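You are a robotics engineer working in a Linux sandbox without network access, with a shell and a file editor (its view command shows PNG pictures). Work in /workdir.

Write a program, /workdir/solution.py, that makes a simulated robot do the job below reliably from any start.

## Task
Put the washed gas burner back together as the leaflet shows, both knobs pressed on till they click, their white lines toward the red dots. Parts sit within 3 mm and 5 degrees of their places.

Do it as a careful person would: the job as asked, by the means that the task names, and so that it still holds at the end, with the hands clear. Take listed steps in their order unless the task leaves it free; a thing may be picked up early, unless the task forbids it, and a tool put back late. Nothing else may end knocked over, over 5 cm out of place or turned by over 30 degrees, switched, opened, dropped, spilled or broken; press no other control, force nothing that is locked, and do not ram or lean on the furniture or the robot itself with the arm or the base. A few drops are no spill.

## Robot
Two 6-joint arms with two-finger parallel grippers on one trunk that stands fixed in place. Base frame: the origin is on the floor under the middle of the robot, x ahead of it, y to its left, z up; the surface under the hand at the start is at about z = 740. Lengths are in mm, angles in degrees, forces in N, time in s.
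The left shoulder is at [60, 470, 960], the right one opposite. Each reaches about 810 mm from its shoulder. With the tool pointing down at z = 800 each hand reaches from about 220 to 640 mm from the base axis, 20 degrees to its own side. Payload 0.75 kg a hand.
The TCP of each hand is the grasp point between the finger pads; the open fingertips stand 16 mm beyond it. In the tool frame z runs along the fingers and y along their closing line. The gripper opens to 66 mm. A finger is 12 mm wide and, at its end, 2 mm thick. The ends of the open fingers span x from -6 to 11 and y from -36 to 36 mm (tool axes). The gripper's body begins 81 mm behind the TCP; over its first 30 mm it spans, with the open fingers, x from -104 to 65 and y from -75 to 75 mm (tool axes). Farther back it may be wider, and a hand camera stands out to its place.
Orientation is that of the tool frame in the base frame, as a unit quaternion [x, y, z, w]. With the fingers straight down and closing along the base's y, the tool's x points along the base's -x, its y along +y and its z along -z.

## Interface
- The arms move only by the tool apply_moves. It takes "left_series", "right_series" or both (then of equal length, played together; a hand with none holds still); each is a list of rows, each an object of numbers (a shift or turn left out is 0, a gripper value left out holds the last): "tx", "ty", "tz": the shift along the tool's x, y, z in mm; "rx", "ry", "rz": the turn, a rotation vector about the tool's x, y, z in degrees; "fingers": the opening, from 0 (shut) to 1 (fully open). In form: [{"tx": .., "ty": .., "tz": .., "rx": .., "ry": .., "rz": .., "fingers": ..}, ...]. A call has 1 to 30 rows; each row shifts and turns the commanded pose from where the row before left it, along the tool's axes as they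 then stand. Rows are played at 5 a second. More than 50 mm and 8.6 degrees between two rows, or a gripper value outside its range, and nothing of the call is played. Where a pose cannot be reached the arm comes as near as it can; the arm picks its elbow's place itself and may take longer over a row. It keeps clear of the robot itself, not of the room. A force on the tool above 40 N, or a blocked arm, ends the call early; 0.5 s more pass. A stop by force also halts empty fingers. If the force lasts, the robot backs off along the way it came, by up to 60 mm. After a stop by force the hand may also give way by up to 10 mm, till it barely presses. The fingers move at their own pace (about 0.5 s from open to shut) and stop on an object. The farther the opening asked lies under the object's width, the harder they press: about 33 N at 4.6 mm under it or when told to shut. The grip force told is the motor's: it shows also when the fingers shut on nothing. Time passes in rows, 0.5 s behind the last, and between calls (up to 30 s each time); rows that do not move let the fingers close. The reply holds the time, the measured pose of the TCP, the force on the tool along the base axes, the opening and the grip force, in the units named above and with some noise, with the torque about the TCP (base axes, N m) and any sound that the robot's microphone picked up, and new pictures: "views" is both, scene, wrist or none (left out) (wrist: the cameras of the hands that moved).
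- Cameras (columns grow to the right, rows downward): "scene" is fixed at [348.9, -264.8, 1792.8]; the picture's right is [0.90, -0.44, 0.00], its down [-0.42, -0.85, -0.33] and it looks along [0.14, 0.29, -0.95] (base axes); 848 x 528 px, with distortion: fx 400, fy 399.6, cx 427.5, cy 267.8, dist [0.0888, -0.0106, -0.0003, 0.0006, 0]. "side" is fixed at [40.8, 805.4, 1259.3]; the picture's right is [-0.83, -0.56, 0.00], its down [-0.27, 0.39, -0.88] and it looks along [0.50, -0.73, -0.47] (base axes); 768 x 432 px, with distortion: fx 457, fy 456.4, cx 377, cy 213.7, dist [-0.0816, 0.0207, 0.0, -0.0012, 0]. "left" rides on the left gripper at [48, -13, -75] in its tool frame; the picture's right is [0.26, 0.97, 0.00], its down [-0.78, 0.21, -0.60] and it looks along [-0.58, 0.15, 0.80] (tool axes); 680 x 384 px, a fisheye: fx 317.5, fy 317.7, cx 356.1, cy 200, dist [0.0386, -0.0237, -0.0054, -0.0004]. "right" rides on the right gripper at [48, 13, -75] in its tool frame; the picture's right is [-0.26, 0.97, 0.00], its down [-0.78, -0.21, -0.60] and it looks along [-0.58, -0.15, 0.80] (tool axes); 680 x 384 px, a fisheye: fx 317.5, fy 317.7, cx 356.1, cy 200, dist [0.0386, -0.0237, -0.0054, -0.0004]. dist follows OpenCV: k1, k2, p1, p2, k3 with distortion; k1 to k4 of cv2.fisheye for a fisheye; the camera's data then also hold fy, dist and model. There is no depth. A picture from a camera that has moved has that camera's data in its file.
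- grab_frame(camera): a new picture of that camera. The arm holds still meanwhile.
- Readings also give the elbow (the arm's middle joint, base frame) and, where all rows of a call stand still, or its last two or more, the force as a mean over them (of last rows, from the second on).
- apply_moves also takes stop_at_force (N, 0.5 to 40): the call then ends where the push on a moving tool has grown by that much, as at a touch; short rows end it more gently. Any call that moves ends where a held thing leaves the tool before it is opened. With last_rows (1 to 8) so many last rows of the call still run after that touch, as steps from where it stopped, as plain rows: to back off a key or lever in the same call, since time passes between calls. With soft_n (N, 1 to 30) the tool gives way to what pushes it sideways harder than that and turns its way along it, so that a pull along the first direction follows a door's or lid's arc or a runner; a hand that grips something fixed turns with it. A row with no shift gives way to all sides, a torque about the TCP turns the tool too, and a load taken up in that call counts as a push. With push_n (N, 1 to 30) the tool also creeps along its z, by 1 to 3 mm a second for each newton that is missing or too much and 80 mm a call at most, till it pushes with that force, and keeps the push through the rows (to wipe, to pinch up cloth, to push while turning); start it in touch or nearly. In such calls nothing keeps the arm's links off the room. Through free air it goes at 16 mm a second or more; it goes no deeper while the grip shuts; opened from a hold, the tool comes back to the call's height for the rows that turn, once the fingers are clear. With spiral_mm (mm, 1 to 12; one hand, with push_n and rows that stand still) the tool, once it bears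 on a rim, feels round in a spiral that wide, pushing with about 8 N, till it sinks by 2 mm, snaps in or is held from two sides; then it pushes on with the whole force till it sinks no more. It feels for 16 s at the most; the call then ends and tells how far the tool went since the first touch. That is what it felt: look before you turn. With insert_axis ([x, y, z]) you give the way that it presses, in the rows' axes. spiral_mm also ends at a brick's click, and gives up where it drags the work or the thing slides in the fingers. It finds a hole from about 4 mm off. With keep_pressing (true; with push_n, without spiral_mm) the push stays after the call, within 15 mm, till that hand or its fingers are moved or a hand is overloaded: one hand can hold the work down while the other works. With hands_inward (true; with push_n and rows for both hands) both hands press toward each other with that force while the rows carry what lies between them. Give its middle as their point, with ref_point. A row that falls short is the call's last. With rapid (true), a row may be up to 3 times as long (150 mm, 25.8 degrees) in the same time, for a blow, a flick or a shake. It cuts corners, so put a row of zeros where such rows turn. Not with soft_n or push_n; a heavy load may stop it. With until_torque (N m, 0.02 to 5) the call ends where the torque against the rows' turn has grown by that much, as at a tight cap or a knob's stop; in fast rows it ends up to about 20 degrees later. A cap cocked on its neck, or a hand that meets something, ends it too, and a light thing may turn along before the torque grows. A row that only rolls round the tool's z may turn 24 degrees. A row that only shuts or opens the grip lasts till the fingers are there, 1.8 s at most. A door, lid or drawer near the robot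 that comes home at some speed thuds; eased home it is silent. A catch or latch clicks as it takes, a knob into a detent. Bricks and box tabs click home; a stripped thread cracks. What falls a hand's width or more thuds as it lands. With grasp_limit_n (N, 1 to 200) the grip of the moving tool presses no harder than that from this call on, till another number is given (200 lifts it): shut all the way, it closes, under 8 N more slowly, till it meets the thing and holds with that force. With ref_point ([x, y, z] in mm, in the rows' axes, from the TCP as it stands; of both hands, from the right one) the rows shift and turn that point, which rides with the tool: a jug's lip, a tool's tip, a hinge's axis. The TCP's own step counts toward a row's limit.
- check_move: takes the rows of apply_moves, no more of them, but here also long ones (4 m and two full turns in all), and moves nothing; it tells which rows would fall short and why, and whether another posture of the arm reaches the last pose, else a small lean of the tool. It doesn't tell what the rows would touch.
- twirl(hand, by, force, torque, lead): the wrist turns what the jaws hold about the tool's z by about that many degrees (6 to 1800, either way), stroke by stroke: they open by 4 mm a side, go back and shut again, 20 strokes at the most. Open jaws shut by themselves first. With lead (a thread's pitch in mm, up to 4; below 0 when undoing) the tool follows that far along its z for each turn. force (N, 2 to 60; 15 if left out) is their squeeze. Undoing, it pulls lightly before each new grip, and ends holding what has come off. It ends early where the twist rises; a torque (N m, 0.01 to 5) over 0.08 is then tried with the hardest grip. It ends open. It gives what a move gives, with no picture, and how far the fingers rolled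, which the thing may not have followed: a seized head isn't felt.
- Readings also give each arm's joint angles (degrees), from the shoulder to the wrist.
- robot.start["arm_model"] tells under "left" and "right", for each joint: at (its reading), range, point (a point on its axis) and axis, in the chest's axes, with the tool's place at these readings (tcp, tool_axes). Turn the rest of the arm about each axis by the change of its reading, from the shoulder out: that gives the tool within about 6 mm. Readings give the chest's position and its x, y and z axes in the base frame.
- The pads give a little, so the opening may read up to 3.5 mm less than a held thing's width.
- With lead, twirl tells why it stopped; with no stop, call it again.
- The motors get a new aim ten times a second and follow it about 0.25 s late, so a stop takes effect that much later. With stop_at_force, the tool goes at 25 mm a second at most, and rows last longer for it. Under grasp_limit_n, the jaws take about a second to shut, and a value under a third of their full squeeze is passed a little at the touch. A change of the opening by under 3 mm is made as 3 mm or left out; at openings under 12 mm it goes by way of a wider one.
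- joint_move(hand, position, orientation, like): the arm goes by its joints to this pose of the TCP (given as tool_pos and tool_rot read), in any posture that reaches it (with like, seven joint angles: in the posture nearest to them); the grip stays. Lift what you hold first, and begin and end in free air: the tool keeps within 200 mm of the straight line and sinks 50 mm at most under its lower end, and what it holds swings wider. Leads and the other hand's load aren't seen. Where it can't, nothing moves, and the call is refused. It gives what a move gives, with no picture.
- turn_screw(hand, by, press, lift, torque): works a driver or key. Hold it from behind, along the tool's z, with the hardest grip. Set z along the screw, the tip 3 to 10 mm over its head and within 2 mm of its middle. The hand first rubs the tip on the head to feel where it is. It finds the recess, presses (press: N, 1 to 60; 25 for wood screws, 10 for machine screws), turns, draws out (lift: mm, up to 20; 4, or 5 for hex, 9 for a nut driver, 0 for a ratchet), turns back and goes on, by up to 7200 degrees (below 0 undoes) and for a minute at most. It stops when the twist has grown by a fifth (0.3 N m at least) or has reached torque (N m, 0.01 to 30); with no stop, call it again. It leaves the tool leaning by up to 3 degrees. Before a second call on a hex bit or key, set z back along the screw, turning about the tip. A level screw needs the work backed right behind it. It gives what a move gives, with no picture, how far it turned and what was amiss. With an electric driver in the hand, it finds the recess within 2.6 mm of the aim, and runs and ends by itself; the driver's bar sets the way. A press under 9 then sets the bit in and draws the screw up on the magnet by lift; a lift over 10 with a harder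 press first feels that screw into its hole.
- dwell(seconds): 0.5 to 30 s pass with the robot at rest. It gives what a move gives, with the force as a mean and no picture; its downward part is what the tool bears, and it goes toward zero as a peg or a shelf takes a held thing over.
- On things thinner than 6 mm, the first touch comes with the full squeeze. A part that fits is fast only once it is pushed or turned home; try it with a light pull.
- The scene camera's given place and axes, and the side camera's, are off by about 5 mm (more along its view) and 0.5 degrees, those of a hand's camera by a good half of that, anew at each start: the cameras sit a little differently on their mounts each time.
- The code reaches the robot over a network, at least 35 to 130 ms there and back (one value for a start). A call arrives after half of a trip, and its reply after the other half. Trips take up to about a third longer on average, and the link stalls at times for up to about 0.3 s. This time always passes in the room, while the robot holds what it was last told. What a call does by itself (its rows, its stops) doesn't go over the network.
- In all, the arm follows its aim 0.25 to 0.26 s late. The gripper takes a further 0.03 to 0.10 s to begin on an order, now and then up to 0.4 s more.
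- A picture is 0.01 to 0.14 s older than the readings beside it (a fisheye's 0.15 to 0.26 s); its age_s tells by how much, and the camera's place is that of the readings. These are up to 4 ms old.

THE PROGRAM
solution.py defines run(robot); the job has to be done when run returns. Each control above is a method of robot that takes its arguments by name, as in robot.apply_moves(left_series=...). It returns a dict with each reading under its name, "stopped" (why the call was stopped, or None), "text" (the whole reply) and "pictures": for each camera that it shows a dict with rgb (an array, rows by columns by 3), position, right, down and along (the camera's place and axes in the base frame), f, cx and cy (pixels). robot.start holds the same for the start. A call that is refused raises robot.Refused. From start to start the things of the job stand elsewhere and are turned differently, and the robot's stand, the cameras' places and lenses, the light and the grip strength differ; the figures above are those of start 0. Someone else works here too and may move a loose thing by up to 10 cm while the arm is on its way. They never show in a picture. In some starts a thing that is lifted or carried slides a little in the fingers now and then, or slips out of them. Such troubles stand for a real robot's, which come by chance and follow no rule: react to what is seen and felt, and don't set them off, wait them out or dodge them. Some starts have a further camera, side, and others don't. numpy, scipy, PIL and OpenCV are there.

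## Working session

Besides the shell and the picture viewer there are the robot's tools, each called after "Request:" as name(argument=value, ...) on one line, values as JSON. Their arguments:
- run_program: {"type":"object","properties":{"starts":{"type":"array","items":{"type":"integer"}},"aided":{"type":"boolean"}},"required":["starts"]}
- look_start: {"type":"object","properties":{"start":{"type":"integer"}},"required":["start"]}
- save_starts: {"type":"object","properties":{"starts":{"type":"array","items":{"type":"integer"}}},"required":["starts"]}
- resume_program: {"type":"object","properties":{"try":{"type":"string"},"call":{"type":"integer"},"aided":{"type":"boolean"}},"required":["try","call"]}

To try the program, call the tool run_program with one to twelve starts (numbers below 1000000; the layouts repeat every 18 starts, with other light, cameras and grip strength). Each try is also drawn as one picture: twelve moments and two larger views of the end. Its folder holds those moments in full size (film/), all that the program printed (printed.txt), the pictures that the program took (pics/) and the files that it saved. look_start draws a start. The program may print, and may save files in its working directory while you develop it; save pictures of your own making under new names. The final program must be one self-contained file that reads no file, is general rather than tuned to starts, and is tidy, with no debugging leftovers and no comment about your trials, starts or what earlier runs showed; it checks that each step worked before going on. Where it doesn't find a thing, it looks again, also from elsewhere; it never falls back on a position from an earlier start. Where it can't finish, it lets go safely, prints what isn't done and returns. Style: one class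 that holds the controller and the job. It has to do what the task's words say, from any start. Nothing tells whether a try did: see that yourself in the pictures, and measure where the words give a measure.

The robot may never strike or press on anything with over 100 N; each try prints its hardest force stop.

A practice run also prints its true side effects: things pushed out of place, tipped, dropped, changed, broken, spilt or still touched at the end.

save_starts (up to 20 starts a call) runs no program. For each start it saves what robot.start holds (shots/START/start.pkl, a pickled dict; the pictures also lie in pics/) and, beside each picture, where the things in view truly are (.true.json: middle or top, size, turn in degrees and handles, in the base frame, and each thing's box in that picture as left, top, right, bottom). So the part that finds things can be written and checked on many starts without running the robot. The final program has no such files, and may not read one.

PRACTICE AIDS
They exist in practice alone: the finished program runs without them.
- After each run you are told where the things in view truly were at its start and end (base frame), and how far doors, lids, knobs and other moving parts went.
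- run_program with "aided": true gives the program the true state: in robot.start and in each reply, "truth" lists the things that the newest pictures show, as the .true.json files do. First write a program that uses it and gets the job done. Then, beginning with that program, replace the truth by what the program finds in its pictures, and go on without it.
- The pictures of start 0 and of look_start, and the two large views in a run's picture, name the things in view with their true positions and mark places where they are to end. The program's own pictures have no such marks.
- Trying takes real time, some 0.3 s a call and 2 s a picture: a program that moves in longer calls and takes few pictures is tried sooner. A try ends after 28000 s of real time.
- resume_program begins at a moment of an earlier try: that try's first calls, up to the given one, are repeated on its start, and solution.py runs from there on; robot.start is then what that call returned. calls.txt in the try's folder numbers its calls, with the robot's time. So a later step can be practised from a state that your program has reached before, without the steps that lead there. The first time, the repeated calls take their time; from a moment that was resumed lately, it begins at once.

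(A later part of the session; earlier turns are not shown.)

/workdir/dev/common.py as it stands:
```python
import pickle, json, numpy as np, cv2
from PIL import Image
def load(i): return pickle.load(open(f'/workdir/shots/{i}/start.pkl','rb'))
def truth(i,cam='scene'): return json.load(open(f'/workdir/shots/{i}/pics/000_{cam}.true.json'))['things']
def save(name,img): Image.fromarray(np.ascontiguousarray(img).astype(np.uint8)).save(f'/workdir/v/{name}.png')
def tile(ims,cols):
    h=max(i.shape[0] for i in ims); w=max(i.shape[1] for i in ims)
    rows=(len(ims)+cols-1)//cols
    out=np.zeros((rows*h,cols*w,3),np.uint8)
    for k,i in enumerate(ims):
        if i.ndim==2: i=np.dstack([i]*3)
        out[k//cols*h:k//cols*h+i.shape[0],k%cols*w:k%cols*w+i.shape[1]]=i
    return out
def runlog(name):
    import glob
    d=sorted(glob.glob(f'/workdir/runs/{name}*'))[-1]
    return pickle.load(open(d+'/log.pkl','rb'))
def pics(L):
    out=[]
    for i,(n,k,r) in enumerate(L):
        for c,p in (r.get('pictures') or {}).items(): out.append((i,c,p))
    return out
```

View /workdir/v/a.png

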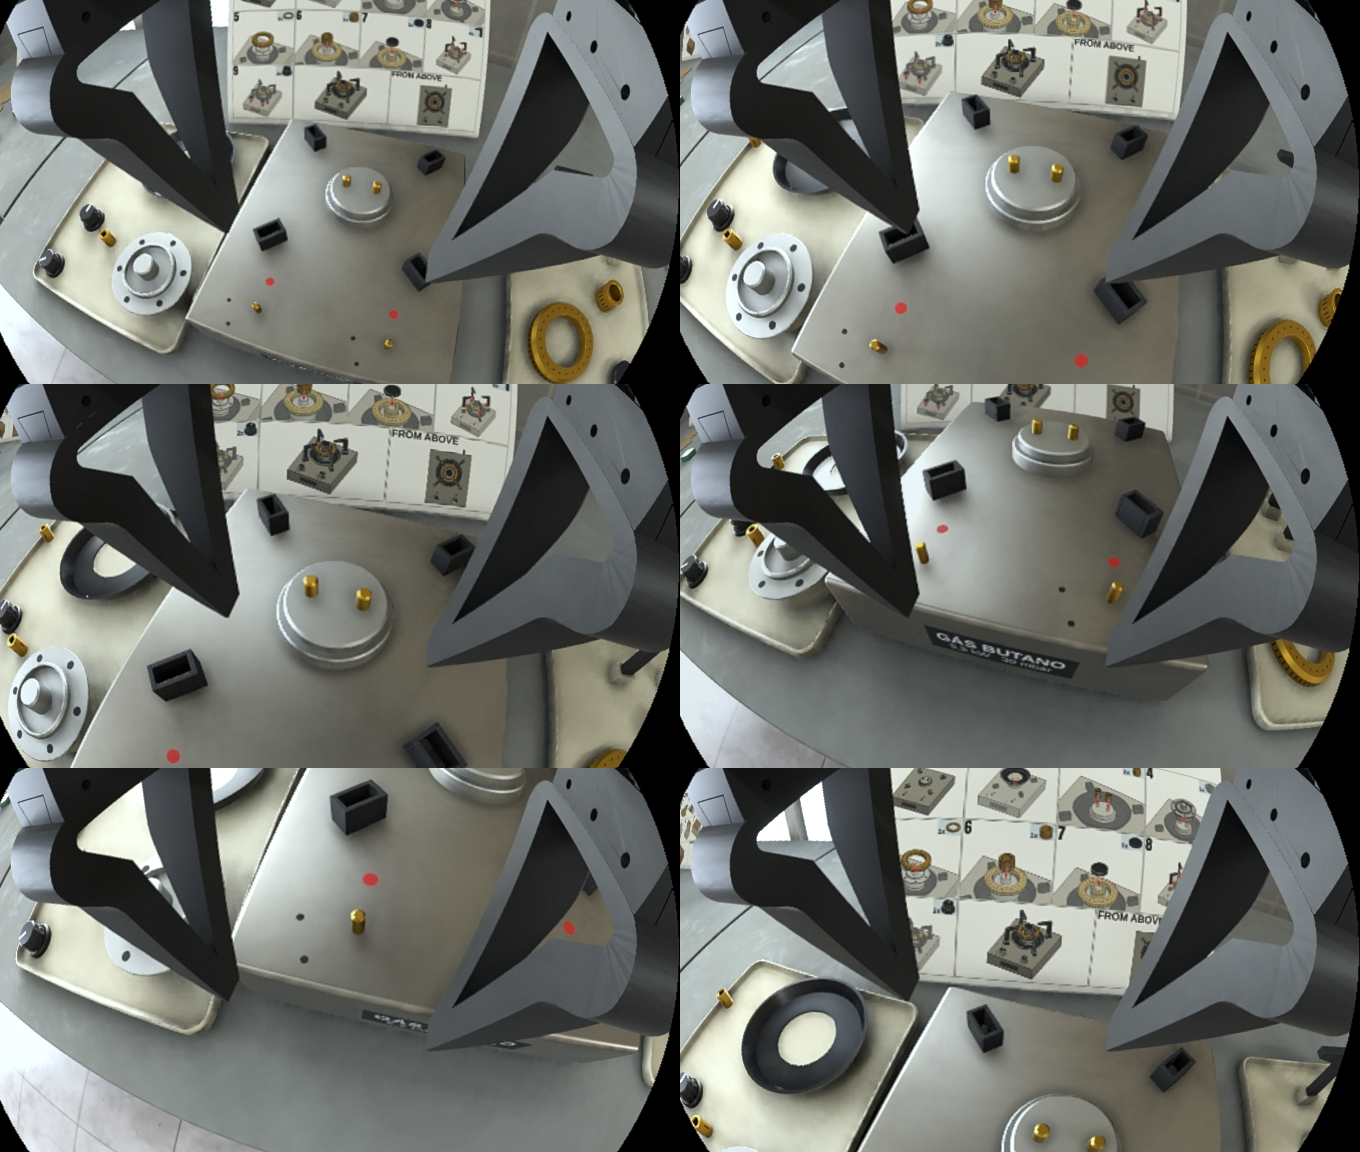

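View /workdir/v/b.png

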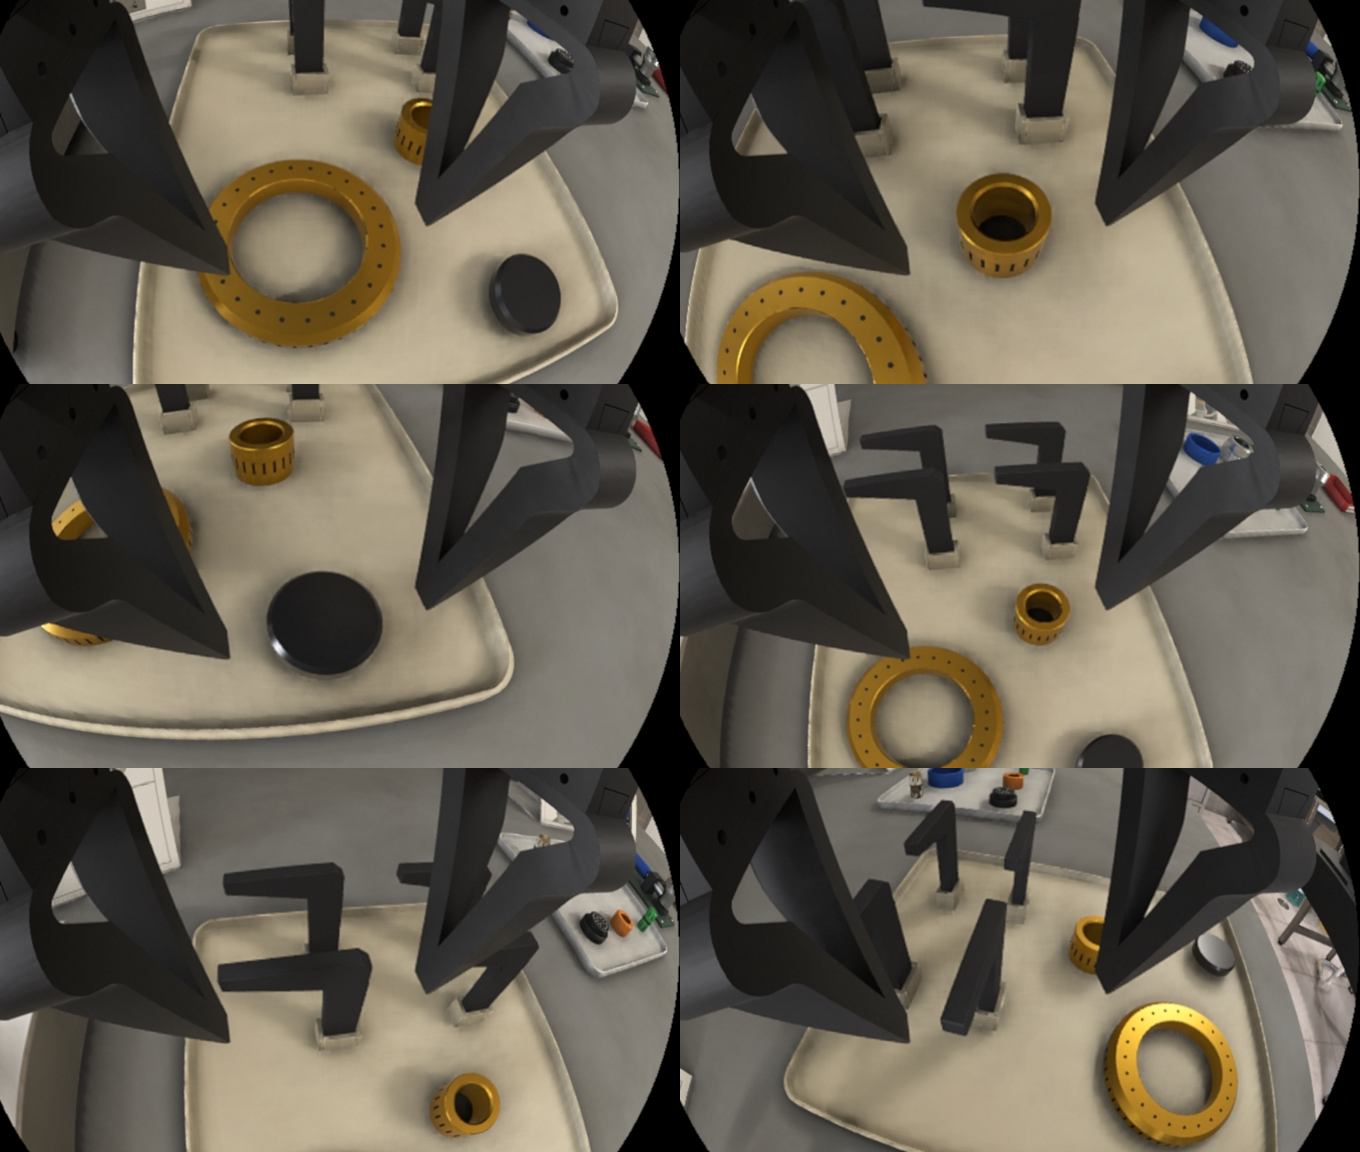

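```bash
cd /workdir; cat > dev/xlib.py <<'EOF'
import pickle, time
import numpy as np
from scipy.spatial.transform import Rotation as Rot

def Rz(a):
    c,s=np.cos(np.radians(a)),np.sin(np.radians(a)); return np.array([[c,-s,0],[s,c,0],[0,0,1.]])
def Ry(a):
    c,s=np.cos(np.radians(a)),np.sin(np.radians(a)); return np.array([[c,0,s],[0,1.,0],[-s,0,c]])
def Rx(a):
    c,s=np.cos(np.radians(a)),np.sin(np.radians(a)); return np.array([[1.,0,0],[0,c,-s],[0,s,c]])
def down(yaw=0.0, lean=0.0, roll=0.0):
    return Rz(yaw)@Ry(-lean)@Rx(roll)@np.diag([-1.0,1.0,-1.0])
SH={'left':np.array([60,470,960.]),'right':np.array([60,-470,960.])}
SG={'left':np.array([-1,1,1,-1,1,-1.]),'right':np.ones(6)}
def fk(h,q):
    A=Rz(q[0])@Ry(q[1]); e=SH[h]+A@[60,0,300.]
    B=A@Ry(q[2]); w=e+300*B[:,2]
    R=B@Rz(q[3])@Ry(q[4])@Rz(q[5])
    return w+200*R[:,2],R
def ik(h,p,R):
    w=p-200*R[:,2]-SH[h]; r=np.hypot(w[0],w[1]); d=np.linalg.norm(w); L=np.hypot(60,300); o=np.degrees(np.arctan2(60,300))
    if d>L+300-1e-6: return None
    q1=np.degrees(np.arctan2(w[1],w[0]))
    a=np.degrees(np.arccos((L*L+d*d-9e4)/(2*L*d))); b=180-np.degrees(np.arccos((L*L+9e4-d*d)/(2*L*300)))
    q2=np.degrees(np.arctan2(r,w[2]))-a-o; q3=b+o
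    M=(Rz(q1)@Ry(q2+q3)).T@R
    q5=np.degrees(np.arccos(np.clip(M[2,2],-1,1))); q4=np.degrees(np.arctan2(M[1,2],M[0,2])); q6=np.degrees(np.arctan2(M[2,1],-M[2,0]))
    return np.array([q1,q2,q3,q4,q5,q6])
def okq(q):
    return q is not None and q[1]<68 and q[2]>22 and 12<q[4]<123 and abs(q[5])<170 and abs(q[3])<120
def qread(r,h):
    return np.array(r[h+'_joint angles'])[[0,1,3,4,5,6]]*SG[h]
def rpose(r,h):
    return np.array(r[h+'_tool_pos'],float),Rot.from_quat(r[h+'_tool_rot']).as_matrix()

class X:
    def __init__(s,robot):
        s.r=robot; s.last=robot.start; s.log=[('start',None,robot.start)]
        s.cmd={h:s.pose(h) for h in ('left','right')}
    def pose(s,h): return rpose(s.last,h)
    def call(s,name,**kw):
        r=getattr(s.r,name)(**kw)
        s.log.append((name,kw,r))
        if 'left_tool_pos' in r: s.last=r
        ex=[l for l in r['text'].split('\n') if not l.split(':')[0].startswith(('left_','right_','chest','clock','truth','taken','left joints','right joints'))]
        if ex: print('   !!',ex)
        return r
    def rows(s,h,p,R,step=40,astep=8,n=None):
        p0,R0=s.cmd[h]
        rv=Rot.from_matrix(R0.T@R).as_rotvec()
        w0=p0-200*R0[:,2]; w1=p-200*R[:,2]
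        ang=np.degrees(np.linalg.norm(rv))
        if n is None: n=max(1,int(np.ceil(max((np.linalg.norm(p-p0)+ang*ang/60)/step,ang/astep))))
        out=[];Rc=R0;pc=p0
        for k in range(1,n+1):
            Rn=R0@Rot.from_rotvec(rv*k/n).as_matrix(); pn=w0+(w1-w0)*k/n+200*Rn[:,2]
            d=Rc.T@(pn-pc); a=np.degrees(rv)/n
            out.append(dict(tx=d[0],ty=d[1],tz=d[2],rx=a[0],ry=a[1],rz=a[2]))
            Rc,pc=Rn,pn
        return [{k:float(v) for k,v in r.items()} for r in out]
    def go(s,h,p,R=None,fingers=None,hold=0,step=40,n=None,**kw):
        p=np.array(p,float)
        if R is None: R=s.cmd[h][1]
        q=ik(h,p,R)
        if not okq(q): print('SKIP',h,p,q); return None
        rows=s.rows(h,p,R,step=step,n=n)+[{} for _ in range(hold)]
        if fingers is not None: rows[0]['fingers']=fingers
        while rows:
            r=s.call('apply_moves',**{h+'_series':rows[:30]},**kw); rows=rows[30:]
        s.cmd[h]=(p,R); r['cmd']=(h,p,R)
        pm,Rm=s.pose(h)
        print('t %.1f'%r['clock'],h,'cmd',p.round(0),'err',(pm-p).round(1),'dq',(qread(r,h)-q).round(1),'F',r[h+'_contact_force'],'op',r[h+'_opening'],r['stopped'] or '')
        return r
    def snap(s,c):
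        r=s.call('grab_frame',camera=c); return r['pictures'][c]
    def dump(s,name='log.pkl'):
        pickle.dump(s.log,open(name,'wb'))
EOF
cat > dev/x2.py <<'EOF'
def run(robot):
    x=X(robot)
    rng=np.random.default_rng(1)
    T=[t for t in robot.start['truth'] if t['name']=='boiling ring'][0]
    B=np.array(T['centre'])
    try:
        x.go('left',[330,470,1000],down()); x.go('right',[330,-470,1000],down())
        for h in ('left','right'):
            sg=1 if h=='left' else -1
            x.go(h,[400,sg*200,1000],down(-sg*30,10))
            views=[]
            while len(views)<22:
                yaw=rng.uniform(-130,60)*sg; lean=rng.uniform(-10,35); roll=rng.uniform(-12,12)
                R=down(yaw,lean,roll)
                look=R@np.array([-0.58,0.15*sg,0.8])
                aim=np.array([B[0]+rng.uniform(-70,0),B[1]+rng.uniform(-30,30),800])
                p=aim-look*rng.uniform(170,300)-R@[48,-13*sg,-75]
                if p[2]>890 and okq(ik(h,p,R)): views.append((yaw,p,R))
            views.sort(key=lambda v:v[0])
            for yaw,p,R in views:
                x.go(h,p,R,hold=2,step=30); x.snap(h)
            p=np.array([430,sg*80,900.]); R=down(-sg*45,15)
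            x.go(h,p+[0,0,50],R); x.go(h,p,R,hold=2); x.snap(h)
            for d in ([1,0,0],[0,1,0],[0,0,1]):
                for k in [2,4,6,8,10,8,6,4,2,0,-2,0]:
                    x.go(h,p+np.array(d)*k,R,hold=1)
                    if k in (10,-2,4): x.snap(h)
            for f in (0.6,0.3,0.12,0.0,1.0):
                x.go(h,p,R,fingers=f,hold=5); x.snap(h)
            x.go(h,[400,sg*200,1000],down(-sg*30,10))
            x.go(h,[330,sg*470,1000],down())
        x.snap('scene')
    finally:
        x.dump()
EOF
cat dev/xlib.py dev/x2.py > solution.py; cd dev; python3 -c "
from xlib import *
from common import *
L=runlog('002')
for n,k,r in L:
    if n=='apply_moves':
        for h in SH:
            if h+'_series' in k:
                p,R=rpose(r,h); q=qread(r,h); p2,R2=fk(h,q); print(h,(p2-p).round(1),np.degrees(Rot.from_matrix(R2@R.T).as_rotvec()).round(2),(ik(h,p,R)-q).round(2))
" | tail -22
```

```text
left [-0.2 -0.1 -0.5] [0.06 0.13 0.04] [-0.01 -0.11  0.09  0.08 -0.1   0.01]
left [ 0.4 -0.3 -0.5] [-0.12  0.07  0.01] [-0.05 -0.14  0.12  0.12  0.02 -0.1 ]
left [ 0.3 -0.2 -0.8] [0.01 0.08 0.03] [-0.02 -0.73  1.29  0.05 -0.63  0.03]
left [ 0.1  0.1 -0.7] [0.13 0.04 0.02] [ 0.01 -0.49  0.85 -0.09 -0.46 -0.04]
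left [ 0.4  0.3 -0.9] [ 0.03 -0.01 -0.01] [-0.04  0.09 -0.35 -0.02  0.26 -0.03]
left [ 0.2 -0.6 -0.9] [-0.05  0.07  0.01] [ 0.02 -0.2   0.21  0.08 -0.04  0.01]
left [ 0.6 -0.1 -0.6] [-0.03  0.1   0.03] [-0.05 -0.41  0.69  0.09 -0.33 -0.06]
left [ 0.4 -0.  -0.8] [-0.04  0.05 -0.05] [-0.03 -0.12  0.05  0.04  0.04 -0.1 ]
left [ 0.3  0.1 -0.3] [-0.08  0.04 -0.07] [-0.05 -0.1   0.08  0.07 -0.02 -0.16]
left [ 0.4 -0.6  0.1] [-0.09 -0.01  0.06] [ 0.01 -0.05  0.09  0.09  0.01  0.02]
left [ 0.4 -0.6  0.2] [-0.06  0.03  0.03] [-0.01 -0.08  0.14  0.1  -0.04 -0.05]
left [ 0.6 -0.2 -0.5] [-0.05  0.01 -0.11] [-0.01 -0.18  0.07  0.04  0.11 -0.16]
left [-0.  -0.1 -0.3] [-0.02  0.11 -0.03] [ 0.   -0.12  0.06  0.03 -0.05 -0.05]
left [-0.1  0.3 -0.2] [0.06 0.1  0.02] [-0.01 -0.08  0.04 -0.09 -0.06  0.07]
left [0.6 0.3 0. ] [ 0.07 -0.09 -0.12] [ 0.02 -0.06  0.06 -0.06  0.1  -0.1 ]
right [ 0.   0.9 -0.7] [ 0.01 -0.01  0.11] [-0.09 -0.16  0.13 -0.    0.05  0.02]
right [ 0.4 -0.2 -0.9] [-0.04 -0.01  0.07] [ 0.02 -0.15  0.08  0.04  0.07  0.06]
right [ 0.2  0.  -0.7] [-0.01  0.08 -0.  ] [ 0.02 -0.16  0.09 -0.04 -0.01  0.05]
right [ 0.3  0.7 -0.4] [ 0.03 -0.01  0.02] [-0.05 -0.12  0.12 -0.03  0.02 -0.02]
right [ 0.1  0.6 -0.3] [0.06 0.16 0.13] [-0.   -0.25  0.41 -0.13 -0.27  0.15]
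right [ 0.3  0.2 -0.6] [ 0.07  0.03 -0.02] [ 0.03 -0.32  0.51 -0.08 -0.18 -0.  ]
right [ 0.4 -0.5 -0.5] [-0.09  0.04  0.01] [ 0.02 -0.12  0.08  0.1   0.02  0.01]
```

Request:
run_program(starts=[3,13], aided=true)

```text
start 3: the program ran to its end; ended at 189 s after 219 calls; force stops 0; side effects: none; picture: runs/003_start3/film.png
truly, at the start (base frame, mm): boiling ring middle [475.0, -8.0, 791.0], turned -90.0 degrees; drip bowl middle [506.0, 264.0, 752.0], turned -85.0 degrees; mixer tube middle [437.0, 370.0, 755.0], turned 21.0 degrees; mixer tube middle [556.0, 371.0, 755.0], turned 101.0 degrees; burner head middle [355.0, 184.0, 770.0], turned 7.0 degrees; flame ring middle [375.0, -248.0, 750.0], turned -144.0 degrees; burner crown middle [363.0, -381.0, 757.0], turned -79.0 degrees; burner cap middle [298.0, -367.0, 753.0], turned -110.0 degrees; pan prong middle [504.0, -227.0, 790.0], turned -93.0 degrees; pan prong middle [564.0, -230.0, 790.0], turned -93.0 degrees; pan prong middle [499.0, -326.0, 790.0], turned -93.0 degrees; pan prong middle [558.0, -330.0, 790.0], turned -93.0 degrees; gas knob middle [298.0, 316.0, 756.0], turned 154.0 degrees; gas knob middle [364.0, 380.0, 756.0], turned -42.0 degrees; cream bowl tray middle [444.0, 288.0, 746.0], turned -85.0 degrees; cream prong tray middle [446.0, -283.0, 751.0], turned -93.0 degrees
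truly, at the end (base frame, mm): boiling ring middle [475.0, -8.0, 791.0], turned -90.0 degrees; drip bowl middle [506.0, 264.0, 752.0], turned -85.0 degrees; mixer tube middle [437.0, 370.0, 755.0], turned 21.0 degrees; mixer tube middle [556.0, 371.0, 755.0], turned 101.0 degrees; burner head middle [355.0, 184.0, 770.0], turned 7.0 degrees; flame ring middle [375.0, -248.0, 750.0], turned -144.0 degrees; burner crown middle [363.0, -381.0, 757.0], turned -79.0 degrees; burner cap middle [298.0, -367.0, 753.0], turned -110.0 degrees; pan prong middle [504.0, -227.0, 790.0], turned -93.0 degrees; pan prong middle [564.0, -230.0, 790.0], turned -93.0 degrees; pan prong middle [499.0, -326.0, 790.0], turned -93.0 degrees; pan prong middle [558.0, -330.0, 790.0], turned -93.0 degrees; gas knob middle [298.0, 316.0, 756.0], turned 154.0 degrees; gas knob middle [364.0, 380.0, 756.0], turned -42.0 degrees; cream prong tray middle [446.0, -283.0, 751.0], turned -93.0 degrees; cream bowl tray middle [444.0, 288.0, 746.0], turned -85.0 degrees
 right cmd [430. -82. 900.] err [-2.3  2.1 -8.9] dq [ 0.3  1.4 -0.7 -0.   0.5  0.2] F [8.3, 9.0, -1.8] op 66.0 
t 163.8 right cmd [430. -80. 900.] err [-2.2  0.1 -8.7] dq [ 0.1  1.1 -0.2  0.   0.3 -0. ] F [3.5, 3.6, -2.0] op 66.0 
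t 164.8 right cmd [430. -80. 902.] err [ -2.2   0.1 -10.4] dq [ 0.1  1.2 -0.1  0.  -0.   0. ] F [2.6, 2.8, -3.1] op 66.0 
t 165.7 right cmd [430. -80. 904.] err [ -2.6  -0.4 -12.4] dq [ 0.1  1.3  0.1  0.  -0.   0. ] F [1.5, 1.7, -4.1] op 66.0 
t 166.7 right cmd [430. -80. 906.] err [ -2.8  -0.5 -14.1] dq [ 0.1  1.4  0.2  0.  -0.2  0. ] F [3.0, 2.7, -4.9] op 66.0 
t 167.7 right cmd [430. -80. 908.] err [ -2.8  -0.9 -14. ] dq [0.1 1.4 0.1 0.  0.  0. ] F [2.2, 2.8, -4.4] op 66.0 
t 168.6 right cmd [430. -80. 910.] err [ -3.   -1.  -14.9] dq [ 0.1  1.5  0.3  0.  -0.1  0. ] F [0.8, 1.7, -5.7] op 66.0 
t 169.6 right cmd [430. -80. 908.] err [ -2.9  -0.9 -12.5] dq [0.1 1.3 0.1 0.1 0.2 0. ] F [3.9, 3.1, -3.8] op 66.0 
t 170.7 right cmd [430. -80. 906.] err [-2.8 -0.9 -9.8] dq [ 0.1  1.2 -0.2  0.1  0.5 -0.1] F [1.1, 1.4, -2.5] op 66.0 
t 171.6 right cmd [430. -80. 904.] err [-1.8  0.2 -7.3] dq [ 0.1  1.  -0.4  0.1  0.5 -0.1] F [1.5, 2.3, -1.1] op 66.0 
t 172.6 right cmd [430. -80. 902.] err [-1.2  1.  -5.5] dq [ 0.1  0.9 -0.5  0.1  0.3 -0.1] F [6.2, 5.8, 0.7] op 66.0 
t 173.6 right cmd [430. -80. 900.] err [-0.7  1.5 -3.2] dq [ 0.1  0.7 -0.5  0.1  0.3 -0.1] F [4.0, 5.0, 0.2] op 66.0 
t 174.5 right cmd [430. -80. 898.] err [-0.3  1.7 -1.6] dq [ 0.1  0.6 -0.6  0.1  0.4 -0.1] F [3.9, 4.7, 1.1] op 66.0 
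t 175.5 right cmd [430. -80. 900.] err [-0.4  1.5 -3.7] dq [ 0.1  0.7 -0.4  0.1  0.1 -0.1] F [2.1, 2.6, -1.3] op 66.0 
t 177.5 right cmd [430. -80. 900.] err [-0.7  1.6 -3.9] dq [ 0.1  0.6 -0.3  0.2 -0.  -0.1] F [4.4, 6.3, 0.3] op 39.9 
t 179.5 right cmd [430. -80. 900.] err [-0.4  1.2 -3.8] dq [ 0.1  0.6 -0.3  0.1 -0.  -0.2] F [0.9, 1.7, -1.9] op 20.1 
t 181.5 right cmd [430. -80. 900.] err [-0.8  1.3 -3.9] dq [ 0.1  0.6 -0.2  0.2 -0.1 -0.2] F [4.7, 5.8, -0.8] op 7.9 
t 183.3 right cmd [430. -80. 900.] err [-0.7  1.1 -3.7] dq [ 0.1  0.6 -0.2  0.  -0.  -0.2] F [-0.9, -0.5, -1.8] op 0.0 
t 185.5 right cmd [430. -80. 900.] err [-1.1  1.5 -3.6] dq [ 0.1  0.6 -0.2  0.3 -0.  -0.4] F [2.3, 2.3, -0.6] op 66.0 
t 187.1 right cmd [ 400. -200. 1000.] err [ 0.9  2.7 -7.1] dq [ 0.   0.9  0.2  0.3 -0.8 -0.1] F [7.1, 5.3, -0.3] op 66.0 
t 189.2 right cmd [ 330. -470. 1000.] err [ 2.3  4.8 -7.1] dq [ 0.3  1.   0.6  1.  -1.3 -0.2] F [7.5, -0.6, 0.8] op 66.0

start 13: the program ran to its end; ended at 191 s after 219 calls; force stops 0; side effects: none; picture: runs/003_start13/film.png
truly, at the start (base frame, mm): boiling ring middle [461.0, -37.0, 791.0], turned -88.0 degrees; drip bowl middle [506.0, 223.0, 752.0], turned -88.0 degrees; mixer tube middle [483.0, 347.0, 755.0], turned -88.0 degrees; mixer tube middle [582.0, 322.0, 755.0], turned 89.0 degrees; burner head middle [325.0, 208.0, 770.0], turned 12.0 degrees; flame ring middle [361.0, -278.0, 750.0], turned -66.0 degrees; burner crown middle [449.0, -406.0, 757.0], turned 138.0 degrees; burner cap middle [484.0, -342.0, 752.0], turned -2.0 degrees; pan prong middle [524.0, -294.0, 790.0], turned -90.0 degrees; pan prong middle [584.0, -293.0, 790.0], turned -90.0 degrees; pan prong middle [525.0, -394.0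, 790.0], turned -90.0 degrees; pan prong middle [585.0, -393.0, 790.0], turned -90.0 degrees; gas knob middle [356.0, 316.0, 756.0], turned -37.0 degrees; gas knob middle [435.0, 347.0, 756.0], turned 6.0 degrees; cream bowl tray middle [446.0, 251.0, 746.0], turned -88.0 degrees; cream prong tray middle [470.0, -354.0, 751.0], turned -90.0 degrees
truly, at the end (base frame, mm): boiling ring middle [461.0, -37.0, 791.0], turned -88.0 degrees; drip bowl middle [506.0, 223.0, 752.0], turned -88.0 degrees; mixer tube middle [483.0, 347.0, 755.0], turned -88.0 degrees; mixer tube middle [582.0, 322.0, 755.0], turned 89.0 degrees; burner head middle [325.0, 208.0, 770.0], turned 12.0 degrees; flame ring middle [361.0, -278.0, 750.0], turned -66.0 degrees; burner crown middle [449.0, -406.0, 757.0], turned 138.0 degrees; burner cap middle [484.0, -342.0, 752.0], turned -2.0 degrees; pan prong middle [524.0, -294.0, 790.0], turned -90.0 degrees; pan prong middle [584.0, -293.0, 790.0], turned -90.0 degrees; pan prong middle [525.0, -394.0, 790.0], turned -90.0 degrees; pan prong middle [585.0, -393.0, 790.0], turned -90.0 degrees; gas knob middle [356.0, 316.0, 756.0], turned -37.0 degrees; gas knob middle [435.0, 347.0, 756.0], turned 6.0 degrees; cream prong tray middle [470.0, -354.0, 751.0], turned -90.0 degrees; cream bowl tray middle [446.0, 251.0, 746.0], turned -88.0 degrees
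 -82. 900.] err [ -1.3  -0.4 -10.3] dq [ 0.1  1.4 -0.4  0.2  0.3 -0. ] F [8.8, 9.7, -1.3] op 65.9 
t 164.5 right cmd [430. -80. 900.] err [ -1.3  -2.5 -10.1] dq [-0.1  1.   0.2  0.2  0.1 -0.2] F [3.1, 3.4, -2.3] op 65.9 
t 165.5 right cmd [430. -80. 902.] err [ -1.3  -2.4 -11.9] dq [-0.1  1.2  0.2  0.2 -0.2 -0.2] F [3.2, 2.5, -3.8] op 65.9 
t 166.4 right cmd [430. -80. 904.] err [ -2.   -2.9 -13.9] dq [-0.1  1.3  0.4  0.2 -0.2 -0.2] F [1.1, 1.1, -4.9] op 65.9 
t 167.5 right cmd [430. -80. 906.] err [ -2.1  -3.1 -15.1] dq [-0.1  1.3  0.5  0.2 -0.2 -0.2] F [0.5, 0.8, -5.3] op 65.9 
t 168.4 right cmd [430. -80. 908.] err [ -2.4  -3.3 -15.4] dq [-0.1  1.3  0.6  0.2 -0.2 -0.2] F [1.1, 0.8, -5.0] op 65.9 
t 169.4 right cmd [430. -80. 910.] err [ -1.8  -2.9 -14.5] dq [-0.1  1.4  0.4  0.2 -0.2 -0.2] F [2.7, 2.0, -5.0] op 65.9 
t 170.4 right cmd [430. -80. 908.] err [ -1.8  -2.8 -12.1] dq [-0.1  1.2  0.1  0.2  0.2 -0.2] F [3.5, 3.1, -1.4] op 65.9 
t 171.4 right cmd [430. -80. 906.] err [-1.3 -2.4 -9.4] dq [-0.1  1.1 -0.1  0.2  0.4 -0.2] F [3.8, 4.3, -2.3] op 65.9 
t 172.3 right cmd [430. -80. 904.] err [-0.4 -1.4 -7. ] dq [-0.1  0.9 -0.3  0.2  0.3 -0.2] F [4.5, 4.4, -0.3] op 65.9 
t 173.4 right cmd [430. -80. 902.] err [ 0.2 -0.3 -4.9] dq [-0.1  0.8 -0.4  0.2  0.3 -0.2] F [5.9, 5.6, 1.1] op 65.9 
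t 174.3 right cmd [430. -80. 900.] err [ 0.  -0.6 -3.8] dq [-0.1  0.6 -0.3  0.2  0.3 -0.2] F [5.9, 5.6, 0.7] op 65.9 
t 175.3 right cmd [430. -80. 898.] err [ 0.1 -0.6 -2.5] dq [-0.1  0.5 -0.3  0.2  0.3 -0.2] F [4.6, 5.5, 1.4] op 65.9 
t 176.3 right cmd [430. -80. 900.] err [ 0.  -0.7 -4.5] dq [-0.1  0.6 -0.   0.2 -0.  -0.2] F [2.1, 1.3, -0.8] op 65.9 
t 178.3 right cmd [430. -80. 900.] err [-0.1 -0.8 -4.5] dq [-0.1  0.6 -0.   0.2 -0.  -0.2] F [2.6, 2.9, -1.6] op 40.0 
t 180.3 right cmd [430. -80. 900.] err [-0.2 -0.9 -4.4] dq [-0.1  0.6 -0.   0.2 -0.  -0.2] F [2.5, 2.7, 0.8] op 20.0 
t 182.3 right cmd [430. -80. 900.] err [-0.2 -1.  -4.4] dq [-0.1  0.5 -0.   0.2 -0.  -0.2] F [2.7, 2.7, -0.3] op 8.0 
t 184.3 right cmd [430. -80. 900.] err [-0.3 -1.  -4.3] dq [-0.1  0.5 -0.   0.2 -0.  -0.2] F [2.0, 2.8, -1.8] op 0.0 
t 186.6 right cmd [430. -80. 900.] err [-0.4 -1.1 -4.2] dq [-0.1  0.5  0.1  0.2 -0.  -0.2] F [2.8, 3.4, -0.5] op 65.8 
t 188.4 right cmd [ 400. -200. 1000.] err [ 0.2  3.  -4.3] dq [ 0.2  1.  -0.5  0.2  0.1  0.2] F [6.1, 4.9, -1.3] op 65.8 
t 190.5 right cmd [ 330. -470. 1000.] err [ 2.3  3.3 -2. ] dq [ 0.1  0.7 -0.2  0.9 -0.3 -0.2] F [6.6, -0.3, 2.0] op 65.8
```

```bash
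cd /workdir; sed -n 1,72p runs/003_start3/printed.txt | cut -c1-150; cd dev; python3 -c "
from common import *
P=[p for p in pics(runlog('003_start3')) if p[0]>0]
print(len(P))
save('a',tile([cv2.resize(p[2]['rgb'][::-1,::-1],None,fx=.66,fy=.66,interpolation=cv2.INTER_AREA) for p in P[0:22:2]+P[36:37]],3))
"
```

```text
t 2.6 left cmd [ 330.  470. 1000.] err [-2.4 -0.4  0. ] dq [ 0.3 -0.3  0.3 -0.6  0.1  0.3] F [2.5, 0.5, 2.1] op 66.0 
t 5.1 right cmd [ 330. -470. 1000.] err [-1.6  0.5 -0.5] dq [-0.5 -0.3  0.5  0.9 -0.4 -0.6] F [0.4, -0.3, 3.0] op 66.0 
t 7.3 left cmd [ 400.  200. 1000.] err [-3.6  3.7 -2.4] dq [ 0.4 -0.9  1.7 -0.6 -0.9  0.4] F [-5.5, 4.1, -2.6] op 66.0 
t 10.6 left cmd [475.  93. 961.] err [-0.6 -0.4  3. ] dq [ 0.1 -0.1 -0.3 -0.4  0.3 -0.2] F [-10.5, 10.2, -3.6] op 66.0 
t 12.2 left cmd [466. 139. 918.] err [-1.3  0.6 -7.7] dq [-0.   1.  -0.2  0.1  0.3 -0.6] F [12.1, -8.1, -0.1] op 66.0 
t 13.8 left cmd [445.  72. 924.] err [-2.5 -2.6  0.1] dq [-0.2  0.2 -0.4 -0.4  0.2  0.1] F [-10.3, 11.5, -2.5] op 66.0 
t 15.2 left cmd [432. 110. 923.] err [ -1.5  -1.9 -12. ] dq [-0.1  1.5 -0.3 -0.4 -0.1  0.1] F [10.9, -11.1, -1.0] op 66.0 
t 16.6 left cmd [447. 110. 912.] err [ 1.  -0.5 -1.7] dq [ 0.   0.4 -0.4  0.   0.1 -0. ] F [3.5, -3.1, 1.8] op 66.0 
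t 18.0 left cmd [462. 131. 947.] err [-0.8  0.7 -1.5] dq [ 0.  -0.3  0.9 -0.1 -0.7  0.2] F [-9.8, 7.3, -1.8] op 66.0 
t 19.6 left cmd [432.  91. 915.] err [-3.2 -3.6 -0. ] dq [-0.3 -0.2  0.4 -0.3 -0.7  0.1] F [1.8, -1.5, 1.5] op 66.0 
t 21.0 left cmd [423.  85. 916.] err [-1.3  1.   1. ] dq [-0.  -0.3  0.4  0.1 -0.3 -0.1] F [-7.4, 8.5, -1.2] op 66.0 
t 22.6 left cmd [379. 122. 955.] err [-1.3 -1.7 -8.5] dq [-0.1  1.3 -0.4 -0.2  0.2 -0.1] F [7.6, -8.6, -0.6] op 66.0 
t 23.8 left cmd [404. 109. 947.] err [-4.5 -0.7  2.1] dq [-0.3 -0.8  1.  -0.  -0.5 -0.5] F [-6.5, 7.5, -1.1] op 66.0 
t 25.4 left cmd [348. 114. 905.] err [-2.7 -0.1 -6.3] dq [-0.2  0.8  0.1 -0.2 -0.1  0. ] F [6.9, -7.3, -1.7] op 66.0 
t 27.2 left cmd [421.  62. 900.] err [-1.7 -1.2  1.2] dq [-0.1 -0.4  0.5 -0.2 -0.4 -0.6] F [-9.0, 12.6, -1.8] op 66.0 
t 29.0 left cmd [387. 100. 892.] err [-1.5 -1.3 -8.2] dq [-0.2  1.4 -0.7  0.2  0.4 -0.4] F [6.8, -7.3, -2.2] op 66.0 
t 31.4 left cmd [349.  22. 964.] err [1.3 0.  1.3] dq [ 0.1  0.2 -0.6 -0.   0.1  0.2] F [-7.5, 13.4, -4.0] op 66.0 
t 33.0 left cmd [320. -19. 931.] err [ 0.9 -1.6  1.6] dq [ 0.1  1.2 -2.6 -0.3  1.4  0.8] F [-6.4, 13.2, -2.1] op 66.0 
t 34.5 left cmd [372.   3. 921.] err [  1.3  -1.2 -11.3] dq [-0.1  2.4 -2.1  0.2  1.1 -0.2] F [7.5, -11.7, 0.2] op 66.0 
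t 36.5 left cmd [253. -13. 904.] err [ -0.   -0.4 -11.3] dq [-0.1  1.5 -0.2  0.2 -0.4 -0.3] F [1.7, -8.7, -2.4] op 66.0 
t 38.1 left cmd [302.  38. 915.] err [ 0.8 -0.5 -8.3] dq [-0.1  1.3 -0.4  0.8  0.  -0.6] F [3.6, -9.5, -2.1] op 66.0 
t 39.9 left cmd [232. -34. 908.] err [ 1.2 -0.4  0.9] dq [ 0.   0.2 -0.4  0.1  0.1  0.1] F [-1.5, 8.1, -0.4] op 66.0 
t 41.9 left cmd [327. -40. 908.] err [ 3.2  1.3 -0.3] dq [ 0.2 -0.2  0.6  0.4 -0.6 -0.2] F [-7.5, 14.5, -1.9] op 66.0 
t 43.3 left cmd [359. -17. 915.] err [ 0.3  1.4 -7.4] dq [ 0.   0.4  0.7  0.2 -0.5 -0. ] F [7.2, -10.7, 0.7] op 66.0 
t 45.1 left cmd [417. -24. 907.] err [2.3 0.4 0.8] dq [ 0.2  0.9 -1.8  0.1  0.9  0.2] F [-5.0, 6.3, -1.3] op 66.0 
t 47.7 left cmd [430.  80. 950.] err [-1.8 -2.7 -9.4] dq [-0.2  1.4 -0.5 -0.4  0.3 -0.4] F [8.5, -9.9, -0.9] op 66.0 
t 49.1 left cmd [430.  80. 900.] err [-2.7 -1.6  5.5] dq [-0.2 -0.8  0.5 -0.3 -0.4 -0.2] F [0.5, 0.1, 3.3] op 66.0 
t 50.1 left cmd [432.  80. 900.] err [-4.  -0.2  1.8] dq [-0.2 -0.6  0.9 -0.3 -0.6 -0.3] F [-7.1, 7.3, -0.8] op 66.0 
t 51.0 left cmd [434.  80. 900.] err [-3.9 -0.2  1.8] dq [-0.3 -0.7  1.  -0.2 -0.6 -0.3] F [-7.0, 7.5, 0.1] op 66.0 
t 52.1 left cmd [436.  80. 900.] err [-3.4 -1.1  1.2] dq [-0.2 -0.5  0.6 -0.2 -0.5 -0.3] F [-7.7, 5.7, -0.5] op 66.0 
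t 53.0 left cmd [438.  80. 900.] err [-2.5 -0.7  1.6] dq [-0.2 -0.4  0.7 -0.1 -0.6 -0.3] F [-6.3, 6.3, -0.6] op 66.0 
t 54.0 left cmd [440.  80. 900.] err [-1.6 -1.   1.3] dq [-0.2 -0.3  0.4 -0.2 -0.5 -0.2] F [-7.5, 6.6, 0.4] op 66.0 
t 55.0 left cmd [438.  80. 900.] err [ 0.4 -1.   1.3] dq [-0.  -0.  -0.1 -0.2 -0.2  0. ] F [-2.4, 2.6, 0.3] op 66.0 
t 56.0 left cmd [436.  80. 900.] err [ 1.7 -0.7  0.9] dq [ 0.2  0.2 -0.5 -0.3  0.   0.1] F [3.0, -3.1, 1.5] op 66.0 
t 56.9 left cmd [434.  80. 900.] err [ 1.6 -0.6 -1.6] dq [ 0.1  0.5 -0.5 -0.3  0.   0.2] F [4.4, -3.6, 1.1] op 66.0 
t 57.9 left cmd [432.  80. 900.] err [ 1.7  0.  -4.5] dq [ 0.2  0.8 -0.5 -0.4 -0.1  0.2] F [5.4, -5.5, 0.8] op 66.0 
t 58.9 left cmd [430.  80. 900.] err [ 1.5 -0.1 -6.4] dq [ 0.3  1.  -0.5 -0.4  0.1  0.3] F [6.8, -5.5, -1.2] op 66.0 
t 59.8 left cmd [428.  80. 900.] err [ 1.  -1.5 -7. ] dq [ 0.1  1.3 -0.8 -0.4  0.2  0.1] F [6.7, -7.4, -1.3] op 66.0 
t 60.8 left cmd [430.  80. 900.] err [-1.2 -1.2 -7.3] dq [-0.   1.  -0.3 -0.3 -0.  -0.1] F [5.5, -7.2, -2.1] op 66.0 
t 61.8 left cmd [430.  82. 900.] err [-1.4 -2.4 -8.1] dq [-0.2  1.3 -0.6 -0.3  0.1 -0.2] F [6.5, -7.2, -0.3] op 66.0 
t 62.8 left cmd [430.  84. 900.] err [-0.5 -2.  -9.4] dq [-0.2  1.5 -0.8 -0.2  0.2 -0.2] F [8.2, -9.3, -0.4] op 66.0 
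t 63.8 left cmd [430.  86. 900.] err [ -2.   -0.8 -10.2] dq [-0.1  1.3 -0.2 -0.2  0.1 -0.2] F [8.6, -8.6, -0.8] op 66.0 
t 64.7 left cmd [430.  88. 900.] err [ -1.   -1.1 -10.2] dq [-0.1  1.4 -0.5 -0.1  0.1 -0.1] F [8.0, -9.5, -2.2] op 66.0 
t 65.7 left cmd [430.  90. 900.] err [-1.6 -1.  -9.3] dq [-0.2  1.3 -0.4 -0.2  0.2 -0.1] F [8.6, -7.8, -1.5] op 66.0 
t 66.7 left cmd [430.  88. 900.] err [-1.3  0.8 -9.1] dq [ 0.   1.   0.1 -0.2 -0.1  0.1] F [5.8, -5.7, -1.9] op 66.0 
t 67.6 left cmd [430.  86. 900.] err [-1.4  2.7 -8.8] dq [ 0.2  0.7  0.6 -0.3 -0.4  0.1] F [-0.5, -0.4, -3.8] op 66.0 
t 68.6 left cmd [430.  84. 900.] err [-0.7  2.5 -6. ] dq [ 0.2  0.4  0.5 -0.3 -0.3  0.2] F [-1.9, 2.6, -2.8] op 66.0 
t 69.6 left cmd [430.  82. 900.] err [-0.7  1.1 -2.1] dq [ 0.1  0.1  0.4 -0.4 -0.2  0.1] F [-3.4, 4.4, -1.6] op 66.0 
t 70.5 left cmd [430.  80. 900.] err [-0.8  1.1 -0.3] dq [ 0.2 -0.2  0.5 -0.4 -0.3  0.1] F [-5.1, 6.1, -1.3] op 66.0 
t 71.5 left cmd [430.  78. 900.] err [0.  1.7 2.2] dq [ 0.2 -0.5  0.4 -0.5 -0.2  0.3] F [-6.8, 6.0, -0.4] op 66.0 
t 72.5 left cmd [430.  80. 900.] err [ 0.  -0.4  2.2] dq [ 0.1 -0.2 -0.  -0.3 -0.   0.1] F [-0.9, 2.3, 0.0] op 66.0 
t 73.5 left cmd [430.  80. 902.] err [ 0.  -0.4  0.2] dq [ 0.1 -0.   0.1 -0.3 -0.3  0.1] F [-1.6, 2.5, -0.4] op 66.0 
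t 74.4 left cmd [430.  80. 904.] err [-0.6  0.1 -2. ] dq [ 0.1  0.1  0.2 -0.3 -0.3  0.1] F [-3.1, 3.6, -1.6] op 66.0 
t 75.4 left cmd [430.  80. 906.] err [-1.1  0.9 -3.3] dq [ 0.1  0.2  0.3 -0.3 -0.3  0.1] F [-3.6, 3.6, -2.5] op 66.0 
t 76.3 left cmd [430.  80. 908.] err [-1.5  1.3 -5.3] dq [ 0.1  0.3  0.4 -0.3 -0.5  0.1] F [-3.5, 3.5, -3.0] op 66.0 
t 77.3 left cmd [430.  80. 910.] err [-1.3  1.  -6.1] dq [ 0.1  0.5  0.4 -0.3 -0.4  0.1] F [-2.1, 3.1, -1.6] op 66.0 
t 78.3 left cmd [430.  80. 908.] err [-0.9  0.6 -3.8] dq [ 0.1  0.3  0.2 -0.3 -0.2  0.1] F [2.7, -2.1, 0.3] op 66.0 
t 79.3 left cmd [430.  80. 906.] err [-0.3  0.  -1.6] dq [ 0.1  0.2  0.  -0.3 -0.1  0.1] F [2.3, -0.6, 0.4] op 66.0 
t 80.2 left cmd [430.  80. 904.] err [ 0.4 -1.   0.4] dq [ 0.1  0.1 -0.2 -0.3 -0.1  0.1] F [2.2, -2.6, 2.0] op 66.0 
t 81.2 left cmd [430.  80. 902.] err [ 0.6 -1.3  2.4] dq [ 0.1 -0.  -0.3 -0.3 -0.   0.1] F [2.4, -1.9, 1.3] op 66.0 
t 82.2 left cmd [430.  80. 900.] err [ 1.  -1.5  4.3] dq [ 0.1 -0.2 -0.4 -0.3  0.1  0. ] F [1.2, -0.8, 2.2] op 66.0 
t 83.1 left cmd [430.  80. 898.] err [ 0.7 -1.6  4.7] dq [ 0.1 -0.2 -0.3 -0.3  0.   0.1] F [0.5, -0.7, 2.9] op 66.0 
t 84.1 left cmd [430.  80. 900.] err [ 0.5 -1.5  2.5] dq [ 0.1 -0.1 -0.1 -0.3 -0.3  0. ] F [-3.2, 3.8, 1.2] op 66.0 
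t 86.1 left cmd [430.  80. 900.] err [ 0.5 -0.3  1.5] dq [ 0.1  0.  -0.2 -0.1  0.1  0. ] F [-6.1, 6.1, -0.5] op 39.9 
t 88.1 left cmd [430.  80. 900.] err [ 0.3 -0.6  1.4] dq [-0.   0.  -0.2 -0.1  0.1 -0.1] F [-2.2, 2.3, 1.0] op 20.1 
t 90.1 left cmd [430.  80. 900.] err [ 0.4 -0.7  1.3] dq [-0.   0.  -0.2 -0.1  0.1 -0.1] F [-3.2, 3.8, 0.6] op 7.9 
t 92.1 left cmd [430.  80. 900.] err [ 0.4 -0.7  1.1] dq [-0.   0.1 -0.2 -0.1 -0.  -0.1] F [0.0, 0.3, 1.7] op 0.0 
t 94.3 left cmd [430.  80. 900.] err [ 0.4 -0.8  1.1] dq [-0.   0.1 -0.3 -0.1  0.1 -0.1] F [-3.9, 4.5, -0.8] op 66.0 
t 95.9 left cmd [ 400.  200. 1000.] err [ 2.5 -0.3 -3.9] dq [ 0.5  0.6 -0.  -0.6 -0.6  0.8] F [6.7, -5.9, 0.5] op 66.0 
t 98.0 left cmd [ 330.  470. 1000.] err [ 1.9 -3.7 -2.6] dq [-0.   0.6 -0.  -1.1 -0.5  0.3] F [6.3, -0.2, 0.6] op 66.0 
t 100.2 right cmd [ 400. -200. 1000.] err [-5.3 -1.2 -0.8] dq [ 0.1 -0.8  1.2  0.4 -0.4  0.2] F [-4.7, -4.4, -1.2] op 66.0 
t 103.3 right cmd [346.  33. 895.] err [1.4 2.5 1.7] dq [ 0.   1.  -2.  -0.   1.  -0.4] F [-7.5, -14.1, -2.0] op 66.0 
81
```

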